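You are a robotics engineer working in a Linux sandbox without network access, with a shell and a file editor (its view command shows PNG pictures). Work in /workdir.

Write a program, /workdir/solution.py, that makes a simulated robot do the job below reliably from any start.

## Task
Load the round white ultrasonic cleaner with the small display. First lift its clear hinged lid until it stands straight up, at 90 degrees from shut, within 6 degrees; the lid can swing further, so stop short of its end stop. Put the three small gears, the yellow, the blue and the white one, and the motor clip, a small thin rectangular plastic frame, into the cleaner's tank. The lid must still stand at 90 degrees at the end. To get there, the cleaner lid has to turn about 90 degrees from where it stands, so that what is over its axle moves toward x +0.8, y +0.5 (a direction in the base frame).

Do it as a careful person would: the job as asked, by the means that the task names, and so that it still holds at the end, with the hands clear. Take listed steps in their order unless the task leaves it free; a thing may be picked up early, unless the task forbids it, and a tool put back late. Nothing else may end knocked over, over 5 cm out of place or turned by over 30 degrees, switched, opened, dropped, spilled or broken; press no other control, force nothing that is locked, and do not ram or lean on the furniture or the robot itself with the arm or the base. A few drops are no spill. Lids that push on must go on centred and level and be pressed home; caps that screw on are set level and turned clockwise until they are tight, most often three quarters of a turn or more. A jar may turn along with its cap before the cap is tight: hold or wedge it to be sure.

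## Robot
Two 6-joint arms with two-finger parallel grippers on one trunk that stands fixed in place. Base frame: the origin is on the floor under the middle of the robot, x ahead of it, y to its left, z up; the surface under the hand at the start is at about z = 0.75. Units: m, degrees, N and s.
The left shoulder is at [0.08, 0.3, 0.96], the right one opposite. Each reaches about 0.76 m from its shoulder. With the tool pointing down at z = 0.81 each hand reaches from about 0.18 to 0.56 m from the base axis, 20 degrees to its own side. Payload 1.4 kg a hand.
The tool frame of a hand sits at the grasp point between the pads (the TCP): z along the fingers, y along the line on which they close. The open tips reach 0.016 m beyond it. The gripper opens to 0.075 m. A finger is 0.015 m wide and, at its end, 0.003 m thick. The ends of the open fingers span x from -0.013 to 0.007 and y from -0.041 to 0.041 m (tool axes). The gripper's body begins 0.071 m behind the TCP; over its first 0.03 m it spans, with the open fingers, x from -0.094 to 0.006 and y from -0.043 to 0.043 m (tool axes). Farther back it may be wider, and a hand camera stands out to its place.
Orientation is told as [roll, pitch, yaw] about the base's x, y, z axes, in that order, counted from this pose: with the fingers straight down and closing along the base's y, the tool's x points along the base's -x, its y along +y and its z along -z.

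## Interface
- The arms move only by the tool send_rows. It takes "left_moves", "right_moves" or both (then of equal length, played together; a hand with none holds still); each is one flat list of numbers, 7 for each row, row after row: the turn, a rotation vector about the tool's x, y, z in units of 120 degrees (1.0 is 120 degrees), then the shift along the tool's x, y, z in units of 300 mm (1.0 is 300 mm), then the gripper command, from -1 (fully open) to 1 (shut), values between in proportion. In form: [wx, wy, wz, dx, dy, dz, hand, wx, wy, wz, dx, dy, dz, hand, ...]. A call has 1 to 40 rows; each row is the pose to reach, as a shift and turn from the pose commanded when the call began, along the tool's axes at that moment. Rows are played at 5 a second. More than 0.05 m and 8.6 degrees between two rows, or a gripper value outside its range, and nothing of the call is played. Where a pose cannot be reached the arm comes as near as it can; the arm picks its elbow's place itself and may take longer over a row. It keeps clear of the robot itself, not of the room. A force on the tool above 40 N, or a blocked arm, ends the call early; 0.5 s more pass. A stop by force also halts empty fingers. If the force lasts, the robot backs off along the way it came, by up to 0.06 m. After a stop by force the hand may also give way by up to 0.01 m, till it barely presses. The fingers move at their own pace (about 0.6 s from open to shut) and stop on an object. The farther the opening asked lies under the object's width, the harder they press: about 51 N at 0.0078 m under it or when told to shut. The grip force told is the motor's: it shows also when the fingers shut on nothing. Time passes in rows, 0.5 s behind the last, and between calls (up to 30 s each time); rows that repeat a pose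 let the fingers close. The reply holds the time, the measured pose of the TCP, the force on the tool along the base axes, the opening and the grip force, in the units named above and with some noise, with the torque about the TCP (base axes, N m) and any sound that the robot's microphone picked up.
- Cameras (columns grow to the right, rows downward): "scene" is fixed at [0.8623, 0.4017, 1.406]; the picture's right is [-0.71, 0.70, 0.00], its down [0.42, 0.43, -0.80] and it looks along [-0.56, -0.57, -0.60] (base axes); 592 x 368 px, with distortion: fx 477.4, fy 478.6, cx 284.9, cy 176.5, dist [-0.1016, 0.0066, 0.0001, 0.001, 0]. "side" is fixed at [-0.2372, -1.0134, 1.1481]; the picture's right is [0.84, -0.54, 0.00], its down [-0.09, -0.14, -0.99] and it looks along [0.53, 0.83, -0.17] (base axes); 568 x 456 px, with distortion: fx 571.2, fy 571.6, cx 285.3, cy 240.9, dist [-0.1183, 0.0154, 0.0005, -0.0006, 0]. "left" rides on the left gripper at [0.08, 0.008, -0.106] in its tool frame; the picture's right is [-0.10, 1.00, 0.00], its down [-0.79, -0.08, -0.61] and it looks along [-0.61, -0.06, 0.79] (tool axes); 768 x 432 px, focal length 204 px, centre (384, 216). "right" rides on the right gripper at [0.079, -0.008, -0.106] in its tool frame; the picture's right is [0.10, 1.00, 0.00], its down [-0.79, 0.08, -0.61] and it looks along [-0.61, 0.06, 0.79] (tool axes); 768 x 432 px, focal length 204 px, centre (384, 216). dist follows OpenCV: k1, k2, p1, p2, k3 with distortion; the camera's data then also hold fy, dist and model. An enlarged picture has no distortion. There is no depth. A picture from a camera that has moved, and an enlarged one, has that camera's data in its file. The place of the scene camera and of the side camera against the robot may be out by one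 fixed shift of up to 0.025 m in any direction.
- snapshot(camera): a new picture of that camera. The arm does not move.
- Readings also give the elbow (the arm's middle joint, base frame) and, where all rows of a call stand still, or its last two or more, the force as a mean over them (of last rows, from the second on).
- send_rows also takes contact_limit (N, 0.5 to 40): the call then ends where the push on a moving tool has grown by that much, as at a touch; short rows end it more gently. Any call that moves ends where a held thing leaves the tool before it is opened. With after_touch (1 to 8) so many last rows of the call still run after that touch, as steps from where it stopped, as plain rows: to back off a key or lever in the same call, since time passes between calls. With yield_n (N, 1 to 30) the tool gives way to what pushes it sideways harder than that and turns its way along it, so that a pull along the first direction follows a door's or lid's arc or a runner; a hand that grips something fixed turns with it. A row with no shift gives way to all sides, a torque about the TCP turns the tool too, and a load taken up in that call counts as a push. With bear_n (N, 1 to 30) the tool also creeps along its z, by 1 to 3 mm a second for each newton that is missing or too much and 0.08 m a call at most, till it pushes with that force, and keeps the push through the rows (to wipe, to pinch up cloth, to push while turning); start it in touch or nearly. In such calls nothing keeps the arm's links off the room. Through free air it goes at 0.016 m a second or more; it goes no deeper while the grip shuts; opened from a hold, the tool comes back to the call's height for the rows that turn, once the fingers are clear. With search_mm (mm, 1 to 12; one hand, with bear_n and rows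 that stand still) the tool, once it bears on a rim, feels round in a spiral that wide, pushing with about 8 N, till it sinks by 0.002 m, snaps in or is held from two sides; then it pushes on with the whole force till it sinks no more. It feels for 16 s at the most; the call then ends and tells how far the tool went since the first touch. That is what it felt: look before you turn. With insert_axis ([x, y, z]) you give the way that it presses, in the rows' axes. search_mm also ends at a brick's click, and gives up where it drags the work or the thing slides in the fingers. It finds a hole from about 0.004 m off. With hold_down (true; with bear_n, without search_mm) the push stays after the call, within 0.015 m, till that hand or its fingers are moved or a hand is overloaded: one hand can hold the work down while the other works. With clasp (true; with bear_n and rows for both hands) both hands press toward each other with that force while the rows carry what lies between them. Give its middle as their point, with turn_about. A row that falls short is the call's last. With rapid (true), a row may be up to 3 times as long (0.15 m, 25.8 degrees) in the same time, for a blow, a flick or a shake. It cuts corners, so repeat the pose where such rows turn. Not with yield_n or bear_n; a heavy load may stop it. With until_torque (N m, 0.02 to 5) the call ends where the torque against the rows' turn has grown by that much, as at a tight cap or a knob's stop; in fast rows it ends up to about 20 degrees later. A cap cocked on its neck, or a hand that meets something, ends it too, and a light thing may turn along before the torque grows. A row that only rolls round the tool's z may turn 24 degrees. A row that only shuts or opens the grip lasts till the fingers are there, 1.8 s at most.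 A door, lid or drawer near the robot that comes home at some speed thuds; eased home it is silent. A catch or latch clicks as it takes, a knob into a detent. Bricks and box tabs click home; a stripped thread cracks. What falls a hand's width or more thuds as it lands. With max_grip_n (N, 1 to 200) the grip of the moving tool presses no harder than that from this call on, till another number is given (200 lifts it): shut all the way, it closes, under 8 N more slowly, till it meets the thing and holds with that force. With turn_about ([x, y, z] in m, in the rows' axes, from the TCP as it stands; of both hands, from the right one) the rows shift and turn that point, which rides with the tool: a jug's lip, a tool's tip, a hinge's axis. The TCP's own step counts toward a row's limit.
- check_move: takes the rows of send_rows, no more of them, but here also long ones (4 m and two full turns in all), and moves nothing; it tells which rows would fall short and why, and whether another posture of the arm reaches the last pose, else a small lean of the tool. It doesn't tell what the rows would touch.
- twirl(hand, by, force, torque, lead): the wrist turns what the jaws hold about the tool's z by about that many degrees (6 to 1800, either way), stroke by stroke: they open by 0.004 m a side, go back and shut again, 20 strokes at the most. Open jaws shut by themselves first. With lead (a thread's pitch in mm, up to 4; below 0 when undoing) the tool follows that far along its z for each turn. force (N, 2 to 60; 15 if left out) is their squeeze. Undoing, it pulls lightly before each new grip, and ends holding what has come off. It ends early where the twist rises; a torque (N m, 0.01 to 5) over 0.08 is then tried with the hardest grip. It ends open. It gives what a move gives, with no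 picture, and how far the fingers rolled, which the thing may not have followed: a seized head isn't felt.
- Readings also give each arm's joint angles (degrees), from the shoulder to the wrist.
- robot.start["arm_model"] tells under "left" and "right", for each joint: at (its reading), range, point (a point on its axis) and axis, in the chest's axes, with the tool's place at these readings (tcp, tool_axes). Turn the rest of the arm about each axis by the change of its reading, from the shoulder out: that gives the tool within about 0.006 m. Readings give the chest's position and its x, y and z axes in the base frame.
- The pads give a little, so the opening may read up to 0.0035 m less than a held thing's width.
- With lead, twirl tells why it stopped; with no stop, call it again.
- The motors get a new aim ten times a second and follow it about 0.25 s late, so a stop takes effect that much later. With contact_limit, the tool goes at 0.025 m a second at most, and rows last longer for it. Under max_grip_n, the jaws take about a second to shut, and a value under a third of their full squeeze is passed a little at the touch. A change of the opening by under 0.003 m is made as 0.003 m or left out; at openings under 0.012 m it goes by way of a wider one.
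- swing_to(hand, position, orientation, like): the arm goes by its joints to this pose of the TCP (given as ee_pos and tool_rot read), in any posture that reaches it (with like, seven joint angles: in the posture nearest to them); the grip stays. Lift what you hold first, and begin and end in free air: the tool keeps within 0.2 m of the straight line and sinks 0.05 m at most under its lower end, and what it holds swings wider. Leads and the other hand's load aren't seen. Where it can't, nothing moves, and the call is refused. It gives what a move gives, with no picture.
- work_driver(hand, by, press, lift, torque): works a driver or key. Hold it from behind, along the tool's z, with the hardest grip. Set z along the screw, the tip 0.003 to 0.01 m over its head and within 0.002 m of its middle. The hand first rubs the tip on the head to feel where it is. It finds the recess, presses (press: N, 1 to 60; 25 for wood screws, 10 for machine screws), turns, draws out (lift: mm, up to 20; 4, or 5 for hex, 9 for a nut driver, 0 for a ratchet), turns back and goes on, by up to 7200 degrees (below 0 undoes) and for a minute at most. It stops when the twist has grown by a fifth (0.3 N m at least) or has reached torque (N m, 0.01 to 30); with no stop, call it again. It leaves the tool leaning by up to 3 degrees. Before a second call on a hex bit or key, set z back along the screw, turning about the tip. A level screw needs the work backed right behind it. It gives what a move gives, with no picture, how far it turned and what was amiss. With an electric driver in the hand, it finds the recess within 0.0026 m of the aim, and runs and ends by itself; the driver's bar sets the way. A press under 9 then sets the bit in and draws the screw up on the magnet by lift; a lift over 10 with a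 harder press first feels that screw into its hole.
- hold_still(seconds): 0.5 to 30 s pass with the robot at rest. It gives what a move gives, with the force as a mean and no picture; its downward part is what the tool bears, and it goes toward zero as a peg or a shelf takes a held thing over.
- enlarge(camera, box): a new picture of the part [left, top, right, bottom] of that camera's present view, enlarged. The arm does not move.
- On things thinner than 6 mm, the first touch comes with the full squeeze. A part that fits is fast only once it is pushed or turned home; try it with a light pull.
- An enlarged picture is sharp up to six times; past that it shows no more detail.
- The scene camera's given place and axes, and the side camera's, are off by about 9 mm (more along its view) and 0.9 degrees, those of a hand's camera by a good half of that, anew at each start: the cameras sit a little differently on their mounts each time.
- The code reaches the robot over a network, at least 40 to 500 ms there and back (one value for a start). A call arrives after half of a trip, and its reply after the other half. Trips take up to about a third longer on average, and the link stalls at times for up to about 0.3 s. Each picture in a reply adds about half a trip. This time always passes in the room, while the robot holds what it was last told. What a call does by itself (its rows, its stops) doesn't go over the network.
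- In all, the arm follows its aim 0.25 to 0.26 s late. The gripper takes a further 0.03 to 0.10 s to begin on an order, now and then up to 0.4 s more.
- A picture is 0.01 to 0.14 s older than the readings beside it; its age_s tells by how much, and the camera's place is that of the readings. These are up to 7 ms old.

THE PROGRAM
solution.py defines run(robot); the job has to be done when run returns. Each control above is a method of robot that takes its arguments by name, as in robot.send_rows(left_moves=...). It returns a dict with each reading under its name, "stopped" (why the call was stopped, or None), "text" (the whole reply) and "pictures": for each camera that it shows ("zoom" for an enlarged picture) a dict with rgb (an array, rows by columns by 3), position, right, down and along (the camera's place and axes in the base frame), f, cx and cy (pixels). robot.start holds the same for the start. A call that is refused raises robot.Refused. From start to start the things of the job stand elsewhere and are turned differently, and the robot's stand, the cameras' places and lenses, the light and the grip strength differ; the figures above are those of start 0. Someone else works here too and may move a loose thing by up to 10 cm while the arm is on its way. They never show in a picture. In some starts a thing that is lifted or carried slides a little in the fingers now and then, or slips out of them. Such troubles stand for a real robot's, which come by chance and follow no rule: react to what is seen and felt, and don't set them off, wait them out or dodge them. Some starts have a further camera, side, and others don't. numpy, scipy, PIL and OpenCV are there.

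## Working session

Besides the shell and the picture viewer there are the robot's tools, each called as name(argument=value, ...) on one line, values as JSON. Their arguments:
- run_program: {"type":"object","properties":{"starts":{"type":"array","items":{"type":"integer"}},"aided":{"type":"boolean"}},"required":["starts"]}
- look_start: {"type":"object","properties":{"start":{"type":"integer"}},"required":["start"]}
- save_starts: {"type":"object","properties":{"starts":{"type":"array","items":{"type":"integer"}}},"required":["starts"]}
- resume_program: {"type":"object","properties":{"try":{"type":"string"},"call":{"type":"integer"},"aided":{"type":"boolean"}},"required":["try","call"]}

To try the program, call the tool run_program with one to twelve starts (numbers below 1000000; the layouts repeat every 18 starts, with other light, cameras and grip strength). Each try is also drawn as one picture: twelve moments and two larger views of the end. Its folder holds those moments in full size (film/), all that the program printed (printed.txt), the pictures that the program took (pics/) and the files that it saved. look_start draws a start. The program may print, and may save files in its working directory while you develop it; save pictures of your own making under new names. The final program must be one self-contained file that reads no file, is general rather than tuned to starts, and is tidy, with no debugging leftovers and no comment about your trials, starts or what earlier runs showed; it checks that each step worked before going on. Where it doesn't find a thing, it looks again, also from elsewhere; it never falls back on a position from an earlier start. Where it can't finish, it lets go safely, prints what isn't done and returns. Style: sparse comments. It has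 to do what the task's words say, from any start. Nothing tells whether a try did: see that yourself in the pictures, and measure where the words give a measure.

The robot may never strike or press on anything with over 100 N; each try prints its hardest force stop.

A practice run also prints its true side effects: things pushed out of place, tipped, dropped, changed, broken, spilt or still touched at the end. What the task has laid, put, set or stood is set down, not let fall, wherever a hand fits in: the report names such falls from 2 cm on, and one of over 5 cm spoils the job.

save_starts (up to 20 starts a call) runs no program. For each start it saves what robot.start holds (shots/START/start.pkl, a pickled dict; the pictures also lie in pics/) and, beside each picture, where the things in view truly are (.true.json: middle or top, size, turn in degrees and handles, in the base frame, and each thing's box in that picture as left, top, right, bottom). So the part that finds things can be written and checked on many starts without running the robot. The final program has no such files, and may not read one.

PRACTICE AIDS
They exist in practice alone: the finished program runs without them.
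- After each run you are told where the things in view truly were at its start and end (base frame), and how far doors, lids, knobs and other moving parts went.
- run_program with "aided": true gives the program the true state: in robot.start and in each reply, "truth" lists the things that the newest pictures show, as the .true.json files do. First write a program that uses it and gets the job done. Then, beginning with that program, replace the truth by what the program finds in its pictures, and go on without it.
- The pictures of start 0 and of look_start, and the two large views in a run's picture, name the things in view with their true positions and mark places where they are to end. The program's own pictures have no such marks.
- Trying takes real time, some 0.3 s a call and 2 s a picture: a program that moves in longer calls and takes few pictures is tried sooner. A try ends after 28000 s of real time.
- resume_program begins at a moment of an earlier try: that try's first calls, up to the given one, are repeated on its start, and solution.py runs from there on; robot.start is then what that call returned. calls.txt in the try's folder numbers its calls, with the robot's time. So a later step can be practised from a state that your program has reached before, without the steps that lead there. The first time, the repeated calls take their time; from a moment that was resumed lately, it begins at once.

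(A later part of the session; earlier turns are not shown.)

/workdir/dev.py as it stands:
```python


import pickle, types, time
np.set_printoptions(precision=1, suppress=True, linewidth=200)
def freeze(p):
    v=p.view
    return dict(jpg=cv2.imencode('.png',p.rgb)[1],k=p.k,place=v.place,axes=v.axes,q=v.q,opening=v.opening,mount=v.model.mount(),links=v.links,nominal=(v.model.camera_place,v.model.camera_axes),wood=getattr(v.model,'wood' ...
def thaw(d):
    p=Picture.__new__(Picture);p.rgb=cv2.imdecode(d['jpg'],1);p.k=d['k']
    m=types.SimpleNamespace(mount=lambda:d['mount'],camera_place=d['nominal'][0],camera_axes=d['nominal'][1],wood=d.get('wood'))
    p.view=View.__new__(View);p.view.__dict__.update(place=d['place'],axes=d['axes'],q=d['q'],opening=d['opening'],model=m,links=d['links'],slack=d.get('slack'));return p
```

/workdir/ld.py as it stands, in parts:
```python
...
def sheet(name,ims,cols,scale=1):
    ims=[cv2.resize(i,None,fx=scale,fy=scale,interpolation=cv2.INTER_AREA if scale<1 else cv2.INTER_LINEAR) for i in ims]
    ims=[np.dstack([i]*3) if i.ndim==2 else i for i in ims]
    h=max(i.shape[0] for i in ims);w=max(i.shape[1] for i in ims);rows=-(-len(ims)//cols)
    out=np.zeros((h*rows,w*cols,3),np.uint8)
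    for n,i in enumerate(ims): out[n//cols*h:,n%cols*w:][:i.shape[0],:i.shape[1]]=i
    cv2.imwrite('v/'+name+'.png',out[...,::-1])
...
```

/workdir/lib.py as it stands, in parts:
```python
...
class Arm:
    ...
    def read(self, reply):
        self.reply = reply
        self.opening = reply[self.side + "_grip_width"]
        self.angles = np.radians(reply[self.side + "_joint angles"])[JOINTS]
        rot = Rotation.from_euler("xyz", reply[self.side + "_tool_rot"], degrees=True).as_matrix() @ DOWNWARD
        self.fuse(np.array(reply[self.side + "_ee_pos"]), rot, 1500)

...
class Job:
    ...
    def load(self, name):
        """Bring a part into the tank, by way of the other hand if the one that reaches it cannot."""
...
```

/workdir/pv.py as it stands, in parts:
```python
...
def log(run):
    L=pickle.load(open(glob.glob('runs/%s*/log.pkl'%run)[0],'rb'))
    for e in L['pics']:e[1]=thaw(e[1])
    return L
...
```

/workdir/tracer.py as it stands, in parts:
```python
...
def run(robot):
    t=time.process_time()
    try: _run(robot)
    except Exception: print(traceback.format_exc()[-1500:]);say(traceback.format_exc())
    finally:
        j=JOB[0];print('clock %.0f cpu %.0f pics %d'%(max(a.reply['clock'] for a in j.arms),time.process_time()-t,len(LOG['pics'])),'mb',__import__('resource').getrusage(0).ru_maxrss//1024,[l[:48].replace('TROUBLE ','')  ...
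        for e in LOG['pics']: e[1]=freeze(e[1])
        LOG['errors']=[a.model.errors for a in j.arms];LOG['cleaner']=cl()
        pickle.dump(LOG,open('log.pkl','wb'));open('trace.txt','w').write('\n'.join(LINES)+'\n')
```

run_program(starts=[36,40,42,44,46,49,51,53], aided=true)

```text
start 36: the program ran to its end; ended at 1214 s after 427 calls; force stops 0; side effects: none; picture: runs/014_start36/film.png
truly, at the start (base frame, m): cleaner lid middle [0.499, 0.027, 0.845], turned to -0.0 degrees (shut 0.0, open 105.0); spur gear middle [0.462, -0.197, 0.753], turned -39.0 degrees; ultrasonic cleaner middle [0.486, 0.019, 0.796], turned -57.0 degrees; spur gear middle [0.513, -0.211, 0.753], turned 167.0 degrees; spur gear middle [0.603, -0.221, 0.753], turned 25.0 degrees; motor clip middle [0.301, -0.156, 0.753], turned -137.0 degrees; sponge middle [0.407, -0.315, 0.762]; running chassis front left wheel middle [0.515, -0.327, 0.79], turned to 0.0 degrees (shut 0.0, open 360.0); car power switch middle [0.538, -0.35, 0.8], slid to 0.0 (shut 0.0, open 0.008); running chassis middle [0.562, -0.357, 0.791], turned 25.0 degrees; running chassis front right wheel middle [0.569, -0.302, 0.79], turned to 0.0 degrees (shut 0.0, open 360.0); running chassis pinion gear middle [0.565, -0.39, 0.79], turned to 0.0 degrees (shut 0.0, open 360.0); running chassis drive gear middle [0.573, -0.377, 0.791], turned to 0.0 degrees (shut 0.0, open 360.0); pit stand middle [0.562, -0.357, 0.765], turned 25.0 degrees; running chassis rear left wheel middle [0.555, -0.412, 0.79], turned to 0.0 degrees (shut 0.0, open 360.0); running chassis rear right wheel middle [0.609, -0.387, 0.79], turned to 0.0 degrees (shut 0.0, open 360.0)
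truly, at the end (base frame, m): cleaner lid middle [0.561, 0.065, 0.916], turned to 90.3 degrees (shut 0.0, open 105.0); spur gear middle [0.517, 0.037, 0.79], turned 70.0 degrees; ultrasonic cleaner middle [0.491, 0.022, 0.795], turned -59.0 degrees; spur gear middle [0.525, 0.021, 0.79], turned -87.0 degrees; spur gear middle [0.503, 0.049, 0.79], turned 122.0 degrees; motor clip middle [0.291, -0.174, 0.753], turned -116.0 degrees; sponge middle [0.407, -0.315, 0.762]; running chassis front left wheel middle [0.515, -0.327, 0.79], turned to 0.0 degrees (shut 0.0, open 360.0); car power switch middle [0.538, -0.35, 0.8], slid to 0.0 (shut 0.0, open 0.008); running chassis middle [0.562, -0.357, 0.791], turned 25.0 degrees; running chassis front right wheel middle [0.569, -0.302, 0.79], turned to 0.0 degrees (shut 0.0, open 360.0); running chassis pinion gear middle [0.565, -0.39, 0.79], turned to 0.0 degrees (shut 0.0, open 360.0); pit stand middle [0.562, -0.357, 0.765], turned 25.0 degrees; running chassis drive gear middle [0.573, -0.377, 0.791], turned to 0.0 degrees (shut 0.0, open 360.0); running chassis rear left wheel middle [0.555, -0.412, 0.79], turned to 0.0 degrees (shut 0.0, open 360.0); running chassis rear right wheel middle [0.609, -0.387, 0.79], turned to 0.0 degrees (shut 0.0, open 360.0)
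truly, parts that move: cleaner lid turns from 0 (shut) to 105 (open) degrees: -0 at the start, -0 to 91.5 on the way, 90.3 at the end; running chassis front left wheel turns from 0 (shut) to 360 (open) degrees: 0 at the start, 0 to 0 on the way, 0 at the end; car power switch slides from 0 (shut) to 8 (open) mm: 0 at the start, 0 to 0 on the way, 0 at the end; running chassis front right wheel turns from 0 (shut) to 360 (open) degrees: 0 at the start, 0 to 0 on the way, 0 at the end; running chassis pinion gear turns from 0 (shut) to 360 (open) degrees: 0 at the start, 0 to 0 on the way, 0 at the end; running chassis drive gear turns from 0 (shut) to 360 (open) degrees: 0 at the start, 0 to 0 on the way, 0 at the end; running chassis rear left wheel turns from 0 (shut) to 360 (open) degrees: 0 at the start, 0 to 0 on the way, 0 at the end; running chassis rear right wheel turns from 0 (shut) to 360 (open) degrees: 0 at the start, 0 to 0 on the way, 0 at the end
Not done: loading the motor clip (the hand does not get to its place)
clock 1214 cpu 288 pics 94 mb 666 ['KIN right 90.1', 'LID 89.0 true 89.7', 'hand does not get to its place close_in<', 'hand does not get to its place close_in<', 'hand does not get to its place close_in<', 'hand does not get to its place close_in<', 'hand does not get to its place close_in<', 'hand does not get to its place close_in<', 'hand does not get to its place close_in<', 'hand does not get to its place close_in<', 'LID 75.0 true 75.5', 'cleaner is not where it was cleaner_shif']

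start 40: the program ran to its end; ended at 329 s after 126 calls; force stops 0; side effects: none; picture: runs/014_start40/film.png
truly, at the start (base frame, m): cleaner lid middle [0.492, 0.071, 0.842], turned to -0.0 degrees (shut 0.0, open 105.0); spur gear middle [0.485, -0.127, 0.753], turned 156.0 degrees; ultrasonic cleaner middle [0.481, 0.057, 0.794], turned -36.0 degrees; spur gear middle [0.529, -0.199, 0.753], turned -131.0 degrees; spur gear middle [0.642, -0.182, 0.753], turned -117.0 degrees; motor clip middle [0.378, -0.057, 0.753], turned 107.0 degrees; sponge middle [0.407, -0.244, 0.762]; running chassis front left wheel middle [0.515, -0.256, 0.79], turned to 0.0 degrees (shut 0.0, open 360.0); car power switch middle [0.538, -0.279, 0.8], slid to 0.0 (shut 0.0, open 0.008); running chassis middle [0.562, -0.286, 0.791], turned 25.0 degrees; running chassis rear left wheel middle [0.555, -0.342, 0.79], turned to 0.0 degrees (shut 0.0, open 360.0); running chassis drive gear middle [0.573, -0.306, 0.791], turned to 0.0 degrees (shut 0.0, open 360.0); pit stand middle [0.562, -0.286, 0.765], turned 25.0 degrees; running chassis front right wheel middle [0.569, -0.231, 0.79], turned to 0.0 degrees (shut 0.0, open 360.0); running chassis rear right wheel middle [0.609, -0.316, 0.79], turned to 0.0 degrees (shut 0.0, open 360.0); ultrasonic cleaner cord middle [0.564, 0.158, 0.775]
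truly, at the end (base frame, m): cleaner lid middle [0.533, 0.128, 0.91], turned to 90.4 degrees (shut 0.0, open 105.0); spur gear middle [0.512, 0.094, 0.787], turned 100.0 degrees; ultrasonic cleaner middle [0.481, 0.057, 0.794], turned -36.0 degrees; spur gear middle [0.504, 0.078, 0.787], turned 116.0 degrees; spur gear middle [0.49, 0.093, 0.787], turned -136.0 degrees; motor clip middle [0.516, 0.083, 0.789], turned 50.0 degrees; sponge middle [0.407, -0.244, 0.762]; running chassis front left wheel middle [0.515, -0.256, 0.79], turned to 0.0 degrees (shut 0.0, open 360.0); car power switch middle [0.538, -0.279, 0.8], slid to 0.0 (shut 0.0, open 0.008); running chassis middle [0.562, -0.286, 0.791], turned 25.0 degrees; running chassis rear left wheel middle [0.555, -0.342, 0.79], turned to 0.0 degrees (shut 0.0, open 360.0); running chassis drive gear middle [0.573, -0.306, 0.791], turned to 0.0 degrees (shut 0.0, open 360.0); pit stand middle [0.562, -0.286, 0.765], turned 25.0 degrees; running chassis front right wheel middle [0.569, -0.231, 0.79], turned to 0.0 degrees (shut 0.0, open 360.0); running chassis rear right wheel middle [0.609, -0.316, 0.79], turned to 0.0 degrees (shut 0.0, open 360.0); ultrasonic cleaner cord middle [0.564, 0.158, 0.775]
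truly, parts that move: cleaner lid turns from 0 (shut) to 105 (open) degrees: -0 at the start, -0 to 90.6 on the way, 90.4 at the end; running chassis front left wheel turns from 0 (shut) to 360 (open) degrees: 0 at the start, 0 to 0 on the way, 0 at the end; car power switch slides from 0 (shut) to 8 (open) mm: 0 at the start, 0 to 0 on the way, 0 at the end; running chassis rear left wheel turns from 0 (shut) to 360 (open) degrees: 0 at the start, 0 to 0 on the way, 0 at the end; running chassis drive gear turns from 0 (shut) to 360 (open) degrees: 0 at the start, 0 to 0 on the way, 0 at the end; running chassis front right wheel turns from 0 (shut) to 360 (open) degrees: 0 at the start, 0 to 0 on the way, 0 at the end; running chassis rear right wheel turns from 0 (shut) to 360 (open) degrees: 0 at the start, 0 to 0 on the way, 0 at the end; running chassis pinion gear turns from 0 (shut) to 360 (open) degrees: 0 at the start, 0 to 0 on the way, 0 at the end
clock 328 cpu 109 pics 44 mb 437 ['KIN right 89.7', 'LID 89.0 true 90.4', 'LID 89.5 true 90.4']

start 42: the program ran to its end; ended at 318 s after 129 calls; force stops 0; side effects: none; picture: runs/014_start42/film.png
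truly, at the start (base frame, m): cleaner lid middle [0.474, 0.031, 0.842], turned to -0.0 degrees (shut 0.0, open 105.0); spur gear middle [0.542, -0.12, 0.753], turned 37.0 degrees; ultrasonic cleaner middle [0.457, 0.033, 0.794], turned -97.0 degrees; spur gear middle [0.563, -0.257, 0.753], turned 64.0 degrees; spur gear middle [0.487, -0.196, 0.753], turned 14.0 degrees; motor clip middle [0.361, -0.141, 0.753], turned 12.0 degrees; running chassis front left wheel middle [0.48, -0.292, 0.79], turned to 0.0 degrees (shut 0.0, open 360.0); sponge middle [0.371, -0.279, 0.762]; running chassis middle [0.527, -0.321, 0.791], turned 25.0 degrees; running chassis front right wheel middle [0.534, -0.267, 0.79], turned to 0.0 degrees (shut 0.0, open 360.0); running chassis rear left wheel middle [0.52, -0.377, 0.79], turned to 0.0 degrees (shut 0.0, open 360.0); running chassis drive gear middle [0.537, -0.342, 0.791], turned to 0.0 degrees (shut 0.0, open 360.0); pit stand middle [0.527, -0.322, 0.765], turned 25.0 degrees; running chassis rear right wheel middle [0.574, -0.352, 0.79], turned to 0.0 degrees (shut 0.0, open 360.0); ultrasonic cleaner plug middle [0.583, 0.159, 0.793], turned -45.0 degrees; green screw tray middle [0.576, -0.477, 0.757], turned -42.0 degrees
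truly, at the end (base frame, m): cleaner lid middle [0.544, 0.023, 0.91], turned to 89.6 degrees (shut 0.0, open 105.0); spur gear middle [0.48, 0.027, 0.787], turned 88.0 degrees; ultrasonic cleaner middle [0.457, 0.033, 0.794], turned -97.0 degrees; spur gear middle [0.482, 0.05, 0.787], turned 124.0 degrees; spur gear middle [0.491, 0.017, 0.789], turned 83.0 degrees; motor clip middle [0.488, 0.03, 0.791], turned -10.0 degrees; running chassis front left wheel middle [0.48, -0.292, 0.79], turned to 0.0 degrees (shut 0.0, open 360.0); sponge middle [0.371, -0.279, 0.762]; running chassis middle [0.527, -0.321, 0.791], turned 25.0 degrees; running chassis front right wheel middle [0.534, -0.267, 0.79], turned to 0.0 degrees (shut 0.0, open 360.0); running chassis rear left wheel middle [0.52, -0.377, 0.79], turned to 0.0 degrees (shut 0.0, open 360.0); running chassis drive gear middle [0.537, -0.342, 0.791], turned to 0.0 degrees (shut 0.0, open 360.0); pit stand middle [0.527, -0.322, 0.765], turned 25.0 degrees; running chassis rear right wheel middle [0.574, -0.352, 0.79], turned to 0.0 degrees (shut 0.0, open 360.0); ultrasonic cleaner plug middle [0.583, 0.159, 0.793], turned -45.0 degrees; green screw tray middle [0.576, -0.477, 0.757], turned -42.0 degrees
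truly, parts that move: cleaner lid turns from 0 (shut) to 105 (open) degrees: -0 at the start, -0 to 89.6 on the way, 89.6 at the end; running chassis front left wheel turns from 0 (shut) to 360 (open) degrees: 0 at the start, 0 to 0 on the way, 0 at the end; running chassis front right wheel turns from 0 (shut) to 360 (open) degrees: 0 at the start, 0 to 0 on the way, 0 at the end; running chassis rear left wheel turns from 0 (shut) to 360 (open) degrees: 0 at the start, 0 to 0 on the way, 0 at the end; running chassis drive gear turns from 0 (shut) to 360 (open) degrees: 0 at the start, 0 to 0 on the way, 0 at the end; running chassis rear right wheel turns from 0 (shut) to 360 (open) degrees: 0 at the start, 0 to 0 on the way, 0 at the end; car power switch slides from 0 (shut) to 8 (open) mm: 0 at the start, 0 to 0 on the way, 0 at the end; running chassis pinion gear turns from 0 (shut) to 360 (open) degrees: 0 at the start, 0 to 0 on the way, 0 at the end
clock 318 cpu 112 pics 45 mb 444 ['KIN right 89.3', 'LID 89.0 true 89.5', 'LID 89.0 true 89.6']

start 44: the program ran to its end; ended at 385 s after 157 calls; force stops 0; side effects: none; picture: runs/014_start44/film.png
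truly, at the start (base frame, m): cleaner lid middle [0.451, 0.02, 0.842], turned to -0.0 degrees (shut 0.0, open 105.0); spur gear middle [0.424, -0.185, 0.753], turned 42.0 degrees; ultrasonic cleaner middle [0.443, 0.004, 0.794], turned -30.0 degrees; spur gear middle [0.471, -0.24, 0.753], turned -34.0 degrees; spur gear middle [0.566, -0.301, 0.753], turned 165.0 degrees; motor clip middle [0.389, -0.231, 0.753], turned -91.0 degrees; running chassis front left wheel middle [0.445, -0.327, 0.79], turned to 0.0 degrees (shut 0.0, open 360.0); car power switch middle [0.467, -0.35, 0.8], slid to 0.0 (shut 0.0, open 0.008); sponge middle [0.336, -0.315, 0.762]; running chassis front right wheel middle [0.499, -0.302, 0.79], turned to 0.0 degrees (shut 0.0, open 360.0); running chassis middle [0.491, -0.357, 0.791], turned 25.0 degrees; running chassis drive gear middle [0.502, -0.377, 0.791], turned to 0.0 degrees (shut 0.0, open 360.0); pit stand middle [0.491, -0.357, 0.765], turned 25.0 degrees; running chassis rear left wheel middle [0.484, -0.412, 0.79], turned to 0.0 degrees (shut 0.0, open 360.0); running chassis rear right wheel middle [0.538, -0.387, 0.79], turned to 0.0 degrees (shut 0.0, open 360.0); ultrasonic cleaner plug middle [0.548, 0.124, 0.793], turned -45.0 degrees
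truly, at the end (base frame, m): cleaner lid middle [0.487, 0.083, 0.91], turned to 92.0 degrees (shut 0.0, open 105.0); spur gear middle [0.457, 0.029, 0.787], turned -4.0 degrees; ultrasonic cleaner middle [0.443, 0.004, 0.794], turned -29.0 degrees; spur gear middle [0.475, 0.027, 0.787], turned -67.0 degrees; spur gear middle [0.443, 0.04, 0.787], turned 145.0 degrees; motor clip middle [0.456, 0.032, 0.79], turned -116.0 degrees; running chassis front left wheel middle [0.445, -0.327, 0.79], turned to 0.0 degrees (shut 0.0, open 360.0); car power switch middle [0.467, -0.35, 0.8], slid to 0.0 (shut 0.0, open 0.008); sponge middle [0.336, -0.315, 0.762]; running chassis front right wheel middle [0.499, -0.302, 0.79], turned to 0.0 degrees (shut 0.0, open 360.0); running chassis middle [0.491, -0.357, 0.791], turned 25.0 degrees; running chassis drive gear middle [0.502, -0.377, 0.791], turned to 0.0 degrees (shut 0.0, open 360.0); running chassis pinion gear middle [0.495, -0.39, 0.79], turned to 0.0 degrees (shut 0.0, open 360.0); pit stand middle [0.491, -0.357, 0.765], turned 25.0 degrees; running chassis rear left wheel middle [0.484, -0.412, 0.79], turned to 0.0 degrees (shut 0.0, open 360.0); running chassis rear right wheel middle [0.538, -0.387, 0.79], turned to 0.0 degrees (shut 0.0, open 360.0)
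truly, parts that move: cleaner lid turns from 0 (shut) to 105 (open) degrees: -0 at the start, -0 to 92 on the way, 92 at the end; running chassis front left wheel turns from 0 (shut) to 360 (open) degrees: 0 at the start, 0 to 0 on the way, 0 at the end; car power switch slides from 0 (shut) to 8 (open) mm: 0 at the start, 0 to 0 on the way, 0 at the end; running chassis front right wheel turns from 0 (shut) to 360 (open) degrees: 0 at the start, 0 to 0 on the way, 0 at the end; running chassis drive gear turns from 0 (shut) to 360 (open) degrees: 0 at the start, 0 to 0 on the way, 0 at the end; running chassis rear left wheel turns from 0 (shut) to 360 (open) degrees: 0 at the start, 0 to 0 on the way, 0 at the end; running chassis rear right wheel turns from 0 (shut) to 360 (open) degrees: 0 at the start, 0 to 0 on the way, 0 at the end; cleaner start button slides from 0 (shut) to 2 (open) mm: -0 at the start, -0 to -0 on the way, -0 at the end
clock 385 cpu 131 pics 54 mb 473 ['KIN right 89.0', 'LID 88.5 true 89.6', ' row 3 (right hand): held thing left too', 'LID 91.0 true 92.0']

start 46: the program ran to its end; ended at 406 s after 171 calls; force stops 0; side effects: none; picture: runs/014_start46/film.png
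truly, at the start (base frame, m): cleaner lid middle [0.45, 0.035, 0.842], turned to -0.0 degrees (shut 0.0, open 105.0); spur gear middle [0.421, -0.163, 0.753], turned -146.0 degrees; ultrasonic cleaner middle [0.433, 0.033, 0.794], turned -82.0 degrees; spur gear middle [0.394, -0.223, 0.753], turned -170.0 degrees; spur gear middle [0.701, -0.179, 0.753], turned -88.0 degrees; motor clip middle [0.296, -0.136, 0.753], turned -165.0 degrees; running chassis front left wheel middle [0.48, -0.292, 0.79], turned to 0.0 degrees (shut 0.0, open 360.0); sponge middle [0.371, -0.279, 0.762]; car power switch middle [0.502, -0.314, 0.8], slid to 0.0 (shut 0.0, open 0.008); running chassis middle [0.527, -0.321, 0.791], turned 25.0 degrees; running chassis front right wheel middle [0.534, -0.267, 0.79], turned to 0.0 degrees (shut 0.0, open 360.0); running chassis pinion gear middle [0.53, -0.355, 0.79], turned to 0.0 degrees (shut 0.0, open 360.0); running chassis rear left wheel middle [0.52, -0.377, 0.79], turned to 0.0 degrees (shut 0.0, open 360.0); running chassis drive gear middle [0.537, -0.342, 0.791], turned to 0.0 degrees (shut 0.0, open 360.0); pit stand middle [0.527, -0.322, 0.765], turned 25.0 degrees; running chassis rear right wheel middle [0.574, -0.352, 0.79], turned to 0.0 degrees (shut 0.0, open 360.0)
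truly, at the end (base frame, m): cleaner lid middle [0.521, 0.045, 0.91], turned to 91.1 degrees (shut 0.0, open 105.0); spur gear middle [0.464, 0.037, 0.787], turned -67.0 degrees; ultrasonic cleaner middle [0.433, 0.033, 0.794], turned -82.0 degrees; spur gear middle [0.46, 0.06, 0.787], turned -84.0 degrees; spur gear middle [0.463, 0.013, 0.787], turned -6.0 degrees; motor clip middle [0.461, 0.031, 0.791], turned -169.0 degrees; running chassis front left wheel middle [0.48, -0.292, 0.79], turned to 0.0 degrees (shut 0.0, open 360.0); sponge middle [0.371, -0.279, 0.762]; car power switch middle [0.502, -0.314, 0.8], slid to 0.0 (shut 0.0, open 0.008); running chassis middle [0.527, -0.321, 0.791], turned 25.0 degrees; running chassis front right wheel middle [0.534, -0.267, 0.79], turned to 0.0 degrees (shut 0.0, open 360.0); running chassis pinion gear middle [0.53, -0.355, 0.79], turned to 0.0 degrees (shut 0.0, open 360.0); running chassis rear left wheel middle [0.52, -0.377, 0.79], turned to 0.0 degrees (shut 0.0, open 360.0); running chassis drive gear middle [0.537, -0.342, 0.791], turned to 0.0 degrees (shut 0.0, open 360.0); pit stand middle [0.527, -0.322, 0.765], turned 25.0 degrees; running chassis rear right wheel middle [0.574, -0.352, 0.79], turned to 0.0 degrees (shut 0.0, open 360.0)
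truly, parts that move: cleaner lid turns from 0 (shut) to 105 (open) degrees: -0 at the start, -0 to 91.1 on the way, 91.1 at the end; running chassis front left wheel turns from 0 (shut) to 360 (open) degrees: 0 at the start, 0 to 0 on the way, 0 at the end; car power switch slides from 0 (shut) to 8 (open) mm: 0 at the start, 0 to 0 on the way, 0 at the end; running chassis front right wheel turns from 0 (shut) to 360 (open) degrees: 0 at the start, 0 to 0 on the way, 0 at the end; running chassis pinion gear turns from 0 (shut) to 360 (open) degrees: 0 at the start, 0 to 0 on the way, 0 at the end; running chassis rear left wheel turns from 0 (shut) to 360 (open) degrees: 0 at the start, 0 to 0 on the way, 0 at the end; running chassis drive gear turns from 0 (shut) to 360 (open) degrees: 0 at the start, 0 to 0 on the way, 0 at the end; running chassis rear right wheel turns from 0 (shut) to 360 (open) degrees: 0 at the start, 0 to 0 on the way, 0 at the end
clock 406 cpu 142 pics 60 mb 492 ['KIN right 90.6', 'LID 90.0 true 90.7', ' row 3 (right hand): held thing left too', ' row 9 (right hand): held thing left too', 'LID 90.5 true 91.1']

start 49: the program ran to its end; ended at 410 s after 165 calls; force stops 0; side effects: none; picture: runs/014_start49/film.png
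truly, at the start (base frame, m): cleaner lid middle [0.459, 0.068, 0.842], turned to -0.0 degrees (shut 0.0, open 105.0); spur gear middle [0.544, -0.107, 0.753], turned -70.0 degrees; ultrasonic cleaner middle [0.449, 0.054, 0.794], turned -36.0 degrees; spur gear middle [0.359, -0.124, 0.753], turned 22.0 degrees; spur gear middle [0.593, -0.211, 0.753], turned -114.0 degrees; motor clip middle [0.311, -0.232, 0.753], turned 152.0 degrees; running chassis front left wheel middle [0.48, -0.292, 0.79], turned to 0.0 degrees (shut 0.0, open 360.0); sponge middle [0.371, -0.279, 0.762]; car power switch middle [0.502, -0.314, 0.8], slid to 0.0 (shut 0.0, open 0.008); running chassis middle [0.527, -0.321, 0.791], turned 25.0 degrees; running chassis front right wheel middle [0.534, -0.267, 0.79], turned to 0.0 degrees (shut 0.0, open 360.0); running chassis pinion gear middle [0.53, -0.355, 0.79], turned to 0.0 degrees (shut 0.0, open 360.0); running chassis rear left wheel middle [0.52, -0.377, 0.79], turned to 0.0 degrees (shut 0.0, open 360.0); running chassis drive gear middle [0.537, -0.342, 0.791], turned to 0.0 degrees (shut 0.0, open 360.0); pit stand middle [0.527, -0.322, 0.765], turned 25.0 degrees; running chassis rear right wheel middle [0.574, -0.352, 0.79], turned to 0.0 degrees (shut 0.0, open 360.0)
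truly, at the end (base frame, m): cleaner lid middle [0.502, 0.128, 0.91], turned to 92.7 degrees (shut 0.0, open 105.0); spur gear middle [0.47, 0.079, 0.787], turned -144.0 degrees; ultrasonic cleaner middle [0.449, 0.054, 0.794], turned -36.0 degrees; spur gear middle [0.492, 0.08, 0.787], turned -37.0 degrees; spur gear middle [0.452, 0.095, 0.787], turned -126.0 degrees; motor clip middle [0.47, 0.089, 0.79], turned -132.0 degrees; running chassis front left wheel middle [0.48, -0.292, 0.79], turned to 0.0 degrees (shut 0.0, open 360.0); sponge middle [0.371, -0.279, 0.762]; car power switch middle [0.502, -0.314, 0.8], slid to 0.0 (shut 0.0, open 0.008); running chassis middle [0.527, -0.321, 0.791], turned 25.0 degrees; running chassis front right wheel middle [0.534, -0.267, 0.79], turned to 0.0 degrees (shut 0.0, open 360.0); running chassis pinion gear middle [0.53, -0.355, 0.79], turned to 0.0 degrees (shut 0.0, open 360.0); running chassis rear left wheel middle [0.52, -0.377, 0.79], turned to 0.0 degrees (shut 0.0, open 360.0); running chassis drive gear middle [0.537, -0.342, 0.791], turned to 0.0 degrees (shut 0.0, open 360.0); pit stand middle [0.527, -0.322, 0.765], turned 25.0 degrees; running chassis rear right wheel middle [0.574, -0.352, 0.79], turned to 0.0 degrees (shut 0.0, open 360.0)
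truly, parts that move: cleaner lid turns from 0 (shut) to 105 (open) degrees: -0 at the start, -0 to 92.7 on the way, 92.7 at the end; running chassis front left wheel turns from 0 (shut) to 360 (open) degrees: 0 at the start, 0 to 0 on the way, 0 at the end; car power switch slides from 0 (shut) to 8 (open) mm: 0 at the start, 0 to 0 on the way, 0 at the end; running chassis front right wheel turns from 0 (shut) to 360 (open) degrees: 0 at the start, 0 to 0 on the way, 0 at the end; running chassis pinion gear turns from 0 (shut) to 360 (open) degrees: 0 at the start, 0 to 0 on the way, 0 at the end; running chassis rear left wheel turns from 0 (shut) to 360 (open) degrees: 0 at the start, 0 to 0 on the way, 0 at the end; running chassis drive gear turns from 0 (shut) to 360 (open) degrees: 0 at the start, 0 to 0 on the way, 0 at the end; running chassis rear right wheel turns from 0 (shut) to 360 (open) degrees: 0 at the start, 0 to 0 on the way, 0 at the end
clock 410 cpu 146 pics 58 mb 492 ['KIN right 89.7', 'LID 89.5 true 90.8', 'fingers missed white gear pick<load<fetc', 'motor clip has been moved pick<load<fetc', 'LID 91.5 true 92.7']

start 51: the program ran to its end; ended at 499 s after 204 calls; force stops 0; side effects: none; picture: runs/014_start51/film.png
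truly, at the start (base frame, m): cleaner lid middle [0.417, 0.045, 0.842], turned to -0.0 degrees (shut 0.0, open 105.0); spur gear middle [0.404, -0.214, 0.753], turned -168.0 degrees; ultrasonic cleaner middle [0.406, 0.032, 0.794], turned -41.0 degrees; spur gear middle [0.388, -0.275, 0.753], turned 22.0 degrees; spur gear middle [0.535, -0.154, 0.753], turned -167.0 degrees; motor clip middle [0.244, -0.19, 0.753], turned -93.0 degrees; car power switch middle [0.432, -0.314, 0.8], slid to 0.0 (shut 0.0, open 0.008); running chassis front left wheel middle [0.409, -0.292, 0.79], turned to 0.0 degrees (shut 0.0, open 360.0); running chassis middle [0.456, -0.321, 0.791], turned 25.0 degrees; running chassis front right wheel middle [0.463, -0.267, 0.79], turned to 0.0 degrees (shut 0.0, open 360.0); running chassis drive gear middle [0.466, -0.342, 0.791], turned to 0.0 degrees (shut 0.0, open 360.0); running chassis rear left wheel middle [0.449, -0.377, 0.79], turned to 0.0 degrees (shut 0.0, open 360.0); pit stand middle [0.456, -0.322, 0.765], turned 25.0 degrees; running chassis rear right wheel middle [0.503, -0.352, 0.79], turned to 0.0 degrees (shut 0.0, open 360.0); sponge middle [0.301, -0.279, 0.762]; ultrasonic cleaner plug middle [0.513, 0.159, 0.793], turned -45.0 degrees
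truly, at the end (base frame, m): cleaner lid middle [0.465, 0.101, 0.91], turned to 92.8 degrees (shut 0.0, open 105.0); spur gear middle [0.43, 0.057, 0.787], turned -47.0 degrees; ultrasonic cleaner middle [0.406, 0.032, 0.794], turned -41.0 degrees; spur gear middle [0.409, 0.059, 0.787], turned 178.0 degrees; spur gear middle [0.441, 0.04, 0.787], turned -34.0 degrees; motor clip middle [0.428, 0.061, 0.789], turned 48.0 degrees; car power switch middle [0.432, -0.314, 0.8], slid to 0.0 (shut 0.0, open 0.008); running chassis front left wheel middle [0.409, -0.292, 0.79], turned to 0.0 degrees (shut 0.0, open 360.0); running chassis middle [0.456, -0.321, 0.791], turned 25.0 degrees; running chassis front right wheel middle [0.463, -0.267, 0.79], turned to 0.0 degrees (shut 0.0, open 360.0); running chassis drive gear middle [0.466, -0.342, 0.791], turned to 0.0 degrees (shut 0.0, open 360.0); running chassis pinion gear middle [0.459, -0.355, 0.79], turned to 0.0 degrees (shut 0.0, open 360.0); running chassis rear left wheel middle [0.449, -0.377, 0.79], turned to 0.0 degrees (shut 0.0, open 360.0); pit stand middle [0.456, -0.322, 0.765], turned 25.0 degrees; running chassis rear right wheel middle [0.503, -0.352, 0.79], turned to 0.0 degrees (shut 0.0, open 360.0); sponge middle [0.301, -0.279, 0.762]
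truly, parts that move: cleaner lid turns from 0 (shut) to 105 (open) degrees: -0 at the start, -0 to 94 on the way, 92.8 at the end; car power switch slides from 0 (shut) to 8 (open) mm: 0 at the start, 0 to 0 on the way, 0 at the end; running chassis front left wheel turns from 0 (shut) to 360 (open) degrees: 0 at the start, 0 to 0 on the way, 0 at the end; running chassis front right wheel turns from 0 (shut) to 360 (open) degrees: 0 at the start, 0 to 0 on the way, 0 at the end; running chassis drive gear turns from 0 (shut) to 360 (open) degrees: 0 at the start, 0 to 0 on the way, 0 at the end; running chassis rear left wheel turns from 0 (shut) to 360 (open) degrees: 0 at the start, 0 to 0 on the way, 0 at the end; running chassis rear right wheel turns from 0 (shut) to 360 (open) degrees: 0 at the start, 0 to 0 on the way, 0 at the end; running chassis pinion gear turns from 0 (shut) to 360 (open) degrees: 0 at the start, 0 to 0 on the way, 0 at the end
clock 499 cpu 200 pics 72 mb 550 ['KIN right 91.7', 'LID 91.0 true 92.3', ' row 7 (right hand): held thing left too', ' row 14 (right hand): held thing left to', 'LID 92.0 true 92.8']

start 53: the program ran to its end; ended at 582 s after 265 calls; force stops 0; side effects: spur gear was dropped, not set down; spur gear was let fall 9 cm into its place; picture: runs/014_start53/film.png
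truly, at the start (base frame, m): cleaner lid middle [0.456, -0.019, 0.842], turned to -0.0 degrees (shut 0.0, open 105.0); spur gear middle [0.652, -0.246, 0.753], turned -48.0 degrees; ultrasonic cleaner middle [0.444, -0.032, 0.794], turned -42.0 degrees; spur gear middle [0.57, -0.099, 0.753], turned -86.0 degrees; spur gear middle [0.525, -0.179, 0.753], turned -80.0 degrees; motor clip middle [0.392, -0.207, 0.753], turned 45.0 degrees; sponge middle [0.407, -0.315, 0.762]; running chassis front left wheel middle [0.515, -0.327, 0.79], turned to 0.0 degrees (shut 0.0, open 360.0); car power switch middle [0.538, -0.35, 0.8], slid to 0.0 (shut 0.0, open 0.008); running chassis middle [0.562, -0.357, 0.791], turned 25.0 degrees; running chassis front right wheel middle [0.569, -0.302, 0.79], turned to 0.0 degrees (shut 0.0, open 360.0); running chassis drive gear middle [0.573, -0.377, 0.791], turned to 0.0 degrees (shut 0.0, open 360.0); pit stand middle [0.562, -0.357, 0.765], turned 25.0 degrees; running chassis rear left wheel middle [0.555, -0.412, 0.79], turned to 0.0 degrees (shut 0.0, open 360.0); cleaner start button middle [0.417, -0.097, 0.786], slid to -0.0 (shut 0.0, open 0.002); running chassis rear right wheel middle [0.609, -0.387, 0.79], turned to 0.0 degrees (shut 0.0, open 360.0)
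truly, at the end (base frame, m): cleaner lid middle [0.504, 0.033, 0.91], turned to 89.7 degrees (shut 0.0, open 105.0); spur gear middle [0.473, -0.009, 0.787], turned 77.0 degrees; ultrasonic cleaner middle [0.445, -0.032, 0.794], turned -43.0 degrees; spur gear middle [0.459, 0.007, 0.787], turned -154.0 degrees; spur gear middle [0.49, -0.008, 0.787], turned -64.0 degrees; motor clip middle [0.467, 0.006, 0.787], turned -138.0 degrees; sponge middle [0.407, -0.315, 0.762]; running chassis front left wheel middle [0.515, -0.327, 0.79], turned to 0.0 degrees (shut 0.0, open 360.0); running chassis left steering knuckle middle [0.521, -0.325, 0.79], turned to -0.0 degrees (shut -20.0, open 20.0); car power switch middle [0.538, -0.35, 0.8], slid to 0.0 (shut 0.0, open 0.008); running chassis middle [0.562, -0.357, 0.791], turned 25.0 degrees; running chassis front right wheel middle [0.569, -0.302, 0.79], turned to 0.0 degrees (shut 0.0, open 360.0); running chassis drive gear middle [0.573, -0.377, 0.791], turned to 0.0 degrees (shut 0.0, open 360.0); pit stand middle [0.562, -0.357, 0.765], turned 25.0 degrees; running chassis rear left wheel middle [0.555, -0.412, 0.79], turned to 0.0 degrees (shut 0.0, open 360.0); cleaner start button middle [0.417, -0.097, 0.786], slid to -0.0 (shut 0.0, open 0.002)
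truly, parts that move: cleaner lid turns from 0 (shut) to 105 (open) degrees: -0 at the start, -0 to 92.3 on the way, 89.7 at the end; running chassis front left wheel turns from 0 (shut) to 360 (open) degrees: 0 at the start, 0 to 0 on the way, 0 at the end; car power switch slides from 0 (shut) to 8 (open) mm: 0 at the start, 0 to 0 on the way, 0 at the end; running chassis front right wheel turns from 0 (shut) to 360 (open) degrees: 0 at the start, 0 to 0 on the way, 0 at the end; running chassis drive gear turns from 0 (shut) to 360 (open) degrees: 0 at the start, 0 to 0 on the way, 0 at the end; running chassis rear left wheel turns from 0 (shut) to 360 (open) degrees: 0 at the start, 0 to 0 on the way, 0 at the end; cleaner start button slides from 0 (shut) to 2 (open) mm: -0 at the start, -0 to -0 on the way, -0 at the end; running chassis rear right wheel turns from 0 (shut) to 360 (open) degrees: 0 at the start, 0 to 0 on the way, 0 at the end
clock 582 cpu 169 pics 61 mb 531 ['KIN right 89.3', 'LID 88.5 true 89.7', 'hand does not get to its place close_in<', 'hand does not get to its place close_in<', 'hand does not get to its place close_in<', 'hand does not get to its place close_in<', ' row 6 (right hand): held thing left too', 'LID 79.0 true 80.2', 'KIN right 89.5', 'LID 88.5 true 89.7']
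```

```bash
cd /workdir; sort -k2 -n /tmp/mem.log | tail -2; cat > ev.py <<'E'
"""ev.py RUN [from to]: trace with true changes of things woven in"""
import sys,glob,pickle,numpy as np
run=sys.argv[1];d=glob.glob('runs/%s*/'%run)[0]
L=pickle.load(open(d+'log.pkl','rb'));T=open(d+'trace.txt').read().split('\n')
NM={.018:'yellow',.015:'blue',.016:'white',.032:'clip',0:'lid',.132:'cleaner'}
last=None;notes={}
for i,e in enumerate(L['pics']):
    s={NM.get(k[1],k):(v['centre'], v.get('now'),v.get('tilt')) for k,v in e[4].items()}
    if last:
        ch={k:v for k,v in s.items() if k not in last or abs((v[1] or 0)-(last[k][1] or 0))>0.25 or (k!='lid' and np.abs(np.subtract(v[0],last[k][0])).max()>0.0015)}
        if ch: notes.setdefault(e[3],[]).append('TRUE#%d '%i+'; '.join('%s %s'%(k,v[1] if k=='lid' else '%s t%s'%(np.round(np.array(v[0])*1000).astype(int),v[2])) for k,v in ch.items()))
    last=s
a,b=(int(sys.argv[2]),int(sys.argv[3])) if len(sys.argv)>3 else (0,9999)
skip=('   go','   via','   shift','   drift','   lidview') if len(sys.argv)<=3 or len(sys.argv)>4 else ()
for n,l in enumerate(T):
    if not a<=n<b: continue
    for x in notes.get(n,[]): print('   ',x)
    if not (skip and l.startswith(skip)): print(n,l[:150])
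E
python3 ev.py 014_start53
```

```text
10:38:08 3245 24/0 15/0 409/18 16/0 443/20 16/0 391/16 16/0 393/16 16/0 412/18 16/0 408/17 16/0 383/18 15/0 378/18
10:38:48 3297 24/0 15/0 411/17 16/0 443/19 16/0 411/16 16/0 393/16 16/0 411/19 16/0 406/17 16/0 392/18 15/0 383/17
1 survey right [8, 8, 7, 8, 8, 8, 8, 6, 7] tips 2
2  fit 56.10226554763679 [456.3 -19.3 837.8] [ -0.4  -0.2 227. ]
3  fit 59.3104638766615 [456.4 -19.  837.8] [ -0.3   0.  227.4]
5  lidplan right 0.1 [ 0.  0. 40.  0. 90.  0. 40.  0.]
11    jaws 0.0 -> 25.7 4.4 N
12    jaws 44.0 -> 43.9 0.1 N
14 KIN right 89.3
    TRUE#14 lid 89.7
17 LID 88.5 true 89.7
19   locate#16 yellow gear 1.05 [ 651.6 -246.5] off [ 1.5 -0.5] links 7 el 73 z750
20   plan_grasp right cost 0.6 gap 13 open 34 y5 t30 l0
22   locate#18 yellow gear 1.03 [ 651.8 -246.7] off [ 0.2 -0.3] links 7 el 45 z750
25    jaws 0.0 -> 16.2 13.3 N
27   plan_placing right cost 0.8 gap 11 open 21 y132 t17 l-14
    TRUE#19 yellow [474 -14 876] t20
33    jaws 21.2 -> 21.1 0.1 N
    TRUE#20 lid 90.3; yellow [475 -13 787] t0
35   tank#21 let go [16.7  7.6 10.3] new [17.9  6.5]
36   locate#23 blue gear 0.82 [569.7 -99.7] off [ 0.5 -0.3] links 7 el 70 z750
37   plan_grasp right cost 0.9 gap 8 open 32 y33 t40 l0
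38   locate#25 blue gear 0.84 [569.5 -99.7] off [-0.2  0. ] links 7 el 40 z750
43    jaws 0.0 -> 14.2 13.5 N
45   plan_placing right cost 1.0 gap 10 open 19 y-38 t17 l15
    TRUE#26 blue [464   2 876] t27
51    jaws 19.2 -> 19.1 0.1 N
    TRUE#27 blue [459   7 787] t0
53   tank#28 let go [ 5.  22.3 10.4] new [ 2.7 25.9]
54   locate#30 white gear 1.10 [ 525.3 -179.4] off [0.5 0. ] links 7 el 68 z750
55   plan_grasp right cost 0.1 gap 18 open 33 y15 t10 l0
57   locate#32 white gear 1.13 [ 525.3 -179.4] off [0. 0.] links 7 el 57 z750
60    jaws 0.0 -> 15.5 14.3 N
62   plan_placing right cost 1.5 gap 7 open 20 y-39 t14 l8
    TRUE#33 white [454 -15 872] t9
75   LAG 7 [-0.1  2.6  0.9  3.   0.2  0.1] q [ 34.6  43.3  83.7  35.8 100.8  76.7] clock: 251.4 | left_ee_pos: [0.3979, 0.2994, 0.8857] | left_tool_rot: 
77   LAG 6 [-0.1  0.9  0.8  3.9  0.1  0. ] q [ 34.4  42.8  83.9  37.4 101.   76.7] clock: 253.2 | left_ee_pos: [0.3979, 0.2994, 0.8857] | left_tool_rot: 
79 TROUBLE hand does not get to its place close_in<set_down<load
80    jaws 0.0 -> 15.5 13.8 N
85    jaws 20.5 -> 20.5 0.1 N
    TRUE#34 lid 87.4; white [ 525 -180  753] t0
87   locate#35 white gear 1.08 [ 525.1 -180.4] off [-0.2 -1. ] links 7 el 65 z750
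88   plan_grasp right cost 0.1 gap 20 open 33 y14 t10 l0
90   locate#37 white gear 1.15 [ 525.1 -180.4] off [0. 0.] links 7 el 56 z750
93    jaws 0.0 -> 15.5 12.6 N
95   plan_placing right cost 1.6 gap 8 open 20 y-36 t14 l12
    TRUE#38 white [456  -8 872] t12
110 TROUBLE hand does not get to its place close_in<set_down<load
111    jaws 0.0 -> 15.5 13.9 N
116    jaws 20.5 -> 20.5 0.0 N
    TRUE#39 lid 84.6; white [ 522 -180  753] t0
118   locate#40 white gear 1.09 [ 522.1 -180.6] off [-3.  -0.3] links 7 el 70 z750
119   plan_grasp right cost 0.1 gap 21 open 33 y14 t10 l0
121   locate#42 white gear 1.10 [ 522.1 -180.6] off [0. 0.] links 7 el 56 z750
126    jaws 0.0 -> 15.5 14.0 N
128   plan_placing right cost 1.5 gap 8 open 20 y-42 t15 l10
    TRUE#43 white [456 -14 872] t11
141   LAG 7 [ 0.   2.6  1.2  3.1 -0.2 -0.1] q [ 35.   42.2  85.6  33.4 102.2  80.8] clock: 390.8 | left_ee_pos: [0.3979, 0.2994, 0.8857] | left_tool_rot: 
144 TROUBLE hand does not get to its place close_in<set_down<load
145    jaws 0.0 -> 15.5 13.6 N
150    jaws 20.5 -> 20.5 0.1 N
    TRUE#44 lid 81.4; white [ 518 -179  753] t0
152   locate#45 white gear 1.04 [ 518.1 -179.9] off [-4.   0.8] links 7 el 70 z750
153   plan_grasp right cost 0.1 gap 24 open 33 y15 t10 l-0
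155   locate#47 white gear 1.13 [ 518.1 -180.1] off [ 0.  -0.3] links 7 el 56 z750
158    jaws 0.0 -> 15.5 13.3 N
160   plan_placing right cost 1.4 gap 8 open 20 y-38 t15 l10
    TRUE#48 white [457 -16 873] t11
170   LAG 5 [0.1 0.8 0.6 2.9 0.1 0.3] q [ 34.6  42.3  83.9  36.6 100.6  75.9] clock: 451.6 | left_ee_pos: [0.3979, 0.2994, 0.8857] | left_tool_rot: [0.4, 
174   LAG 7 [ 0.   2.9  0.8  2.6 -0.   0.1] q [ 34.7  41.7  86.4  32.5 101.1  76. ] clock: 457.3 | left_ee_pos: [0.3979, 0.2994, 0.8857] | left_tool_rot: 
177 TROUBLE hand does not get to its place close_in<set_down<load
178    jaws 0.0 -> 15.5 14.1 N
181   STOP stopped in row 6 (right hand): the held thing left the tool; the commanded pose is now the [-0.4, -0.2, 0.1]
182 TROUBLE  row 6 (right hand): held thing left tool; commanded pose is now measu play<play<send
183    jaws 0.0 -> 0.0 33.3 N
    TRUE#49 lid 77.6; yellow [473  -9 787] t0; white [490  -8 787] t0
184   tank#50 let go [ 35.3 -80.4 111.9] new [35.5 11.3]
185   locate#52 motor clip 1.46 [ 389.1 -206. ] off [-2.5 -0.5] links 7 el 68 z750
186   plan_grasp right cost 0.3 gap 17 open 48 y-44 t10 l0
188   locate#54 motor clip 1.24 [ 389.1 -206.5] off [ 0.  -0.5] links 7 el 56 z750
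191    jaws 0.0 -> 31.7 11.4 N
193   plan_placing right cost 2.4 gap 8 open 37 y131 t26 l-14
    TRUE#55 lid 78.3; clip [462   2 879] t21
205    jaws 36.7 -> 36.6 0.0 N
    TRUE#56 lid 80.2; clip [467   6 787] t0
207   tank#57 let go [ 6.6 17.9 13.4] new [ 4.1 40.9]
211 LID 79.0 true 80.2
212  lidplan right 0.0 [79.  0. 35.  0. 90.  0. 35.  0.]
216    jaws 0.0 -> 25.7 6.0 N
218    jaws 44.0 -> 43.9 0.1 N
220 KIN right 89.5
    TRUE#60 lid 89.7
224 LID 88.5 true 89.7
226 
```

```bash
cd /workdir && ls runs/014_start53/film runs/014_start36/film; python3 ev.py 014_start53 62 80; python3 - <<'E'
from ld import *
fs=sorted(glob.glob('runs/014_start53/film/*'))
ims=[cv2.imread(f)[...,::-1] for f in fs]
print([i.shape for i in ims][:2])
sheet('a',ims[4:10],3,0.8)
E
```

```text
runs/014_start36/film:
00_0s.png
01_67s.png
02_104s.png
03_166s.png
04_207s.png
05_295s.png
06_375s.png
07_519s.png
08_647s.png
09_887s.png
10_1039s.png
11_1214s.png

runs/014_start53/film:
00_0s.png
01_47s.png
02_74s.png
03_96s.png
04_129s.png
05_167s.png
06_216s.png
07_272s.png
08_339s.png
09_397s.png
10_492s.png
11_582s.png
62   plan_placing right cost 1.5 gap 7 open 20 y-39 t14 l8
63    via 1
    TRUE#33 white [454 -15 872] t9
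64    shift cleaner_shif [-0.2 -0.2  0. ]
65    drift [ 0.2 -0.7 -0.2] links 7
66    go set_down<load<fetch miss [ 0.7  1.  -0.4] F [-0.7, 0.5, 1.8] w15.5 t236
67    go close_in<set_down<load miss [-10.8  -8.2 -15. ] F [-1.9, -1.5, 4.1] w15.5 t238
68    go close_in<set_down<load miss [-5.  -5.  -3.7] F [3.3, 1.4, -0.6] w15.5 t239
69    go close_in<set_down<load miss [-13.   -9.5 -16.2] F [-3.3, -2.4, 3.5] w15.5 t241
70    go close_in<set_down<load miss [-7.7 -4.6 -5.2] F [3.4, 3.3, 0.2] w15.5 t242
71    go close_in<set_down<load miss [-14.7  -9.4 -17.7] F [-1.4, -1.7, 4.1] w15.5 t244
72    go close_in<set_down<load miss [-6.5 -4.5 -6.7] F [-1.1, -0.8, 0.4] w15.5 t246
73    go close_in<set_down<load miss [-15.5 -10.7 -19.7] F [-3.6, -2.6, 4.2] w15.5 t248
74    go close_in<set_down<load miss [-11.2  -8.4  -8.1] F [7.0, 4.9, 0.0] w15.5 t250
75   LAG 7 [-0.1  2.6  0.9  3.   0.2  0.1] q [ 34.6  43.3  83.7  35.8 100.8  76.7] clock: 251.4 | left_ee_pos: [0.3979, 0.2994, 0.8857] | left_tool_rot: 
76    go close_in<set_down<load miss [-17.5 -12.7 -21.1] F [-2.6, -2.5, 4.8] w15.5 t251
77   LAG 6 [-0.1  0.9  0.8  3.9  0.1  0. ] q [ 34.4  42.8  83.9  37.4 101.   76.7] clock: 253.2 | left_ee_pos: [0.3979, 0.2994, 0.8857] | left_tool_rot: 
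78    go close_in<set_down<load miss [-15.5  -9.6  -8.1] F [3.0, 1.7, 1.4] w15.5 t253
79 TROUBLE hand does not get to its place close_in<set_down<load
[(400, 640, 3), (400, 640, 3)]
```

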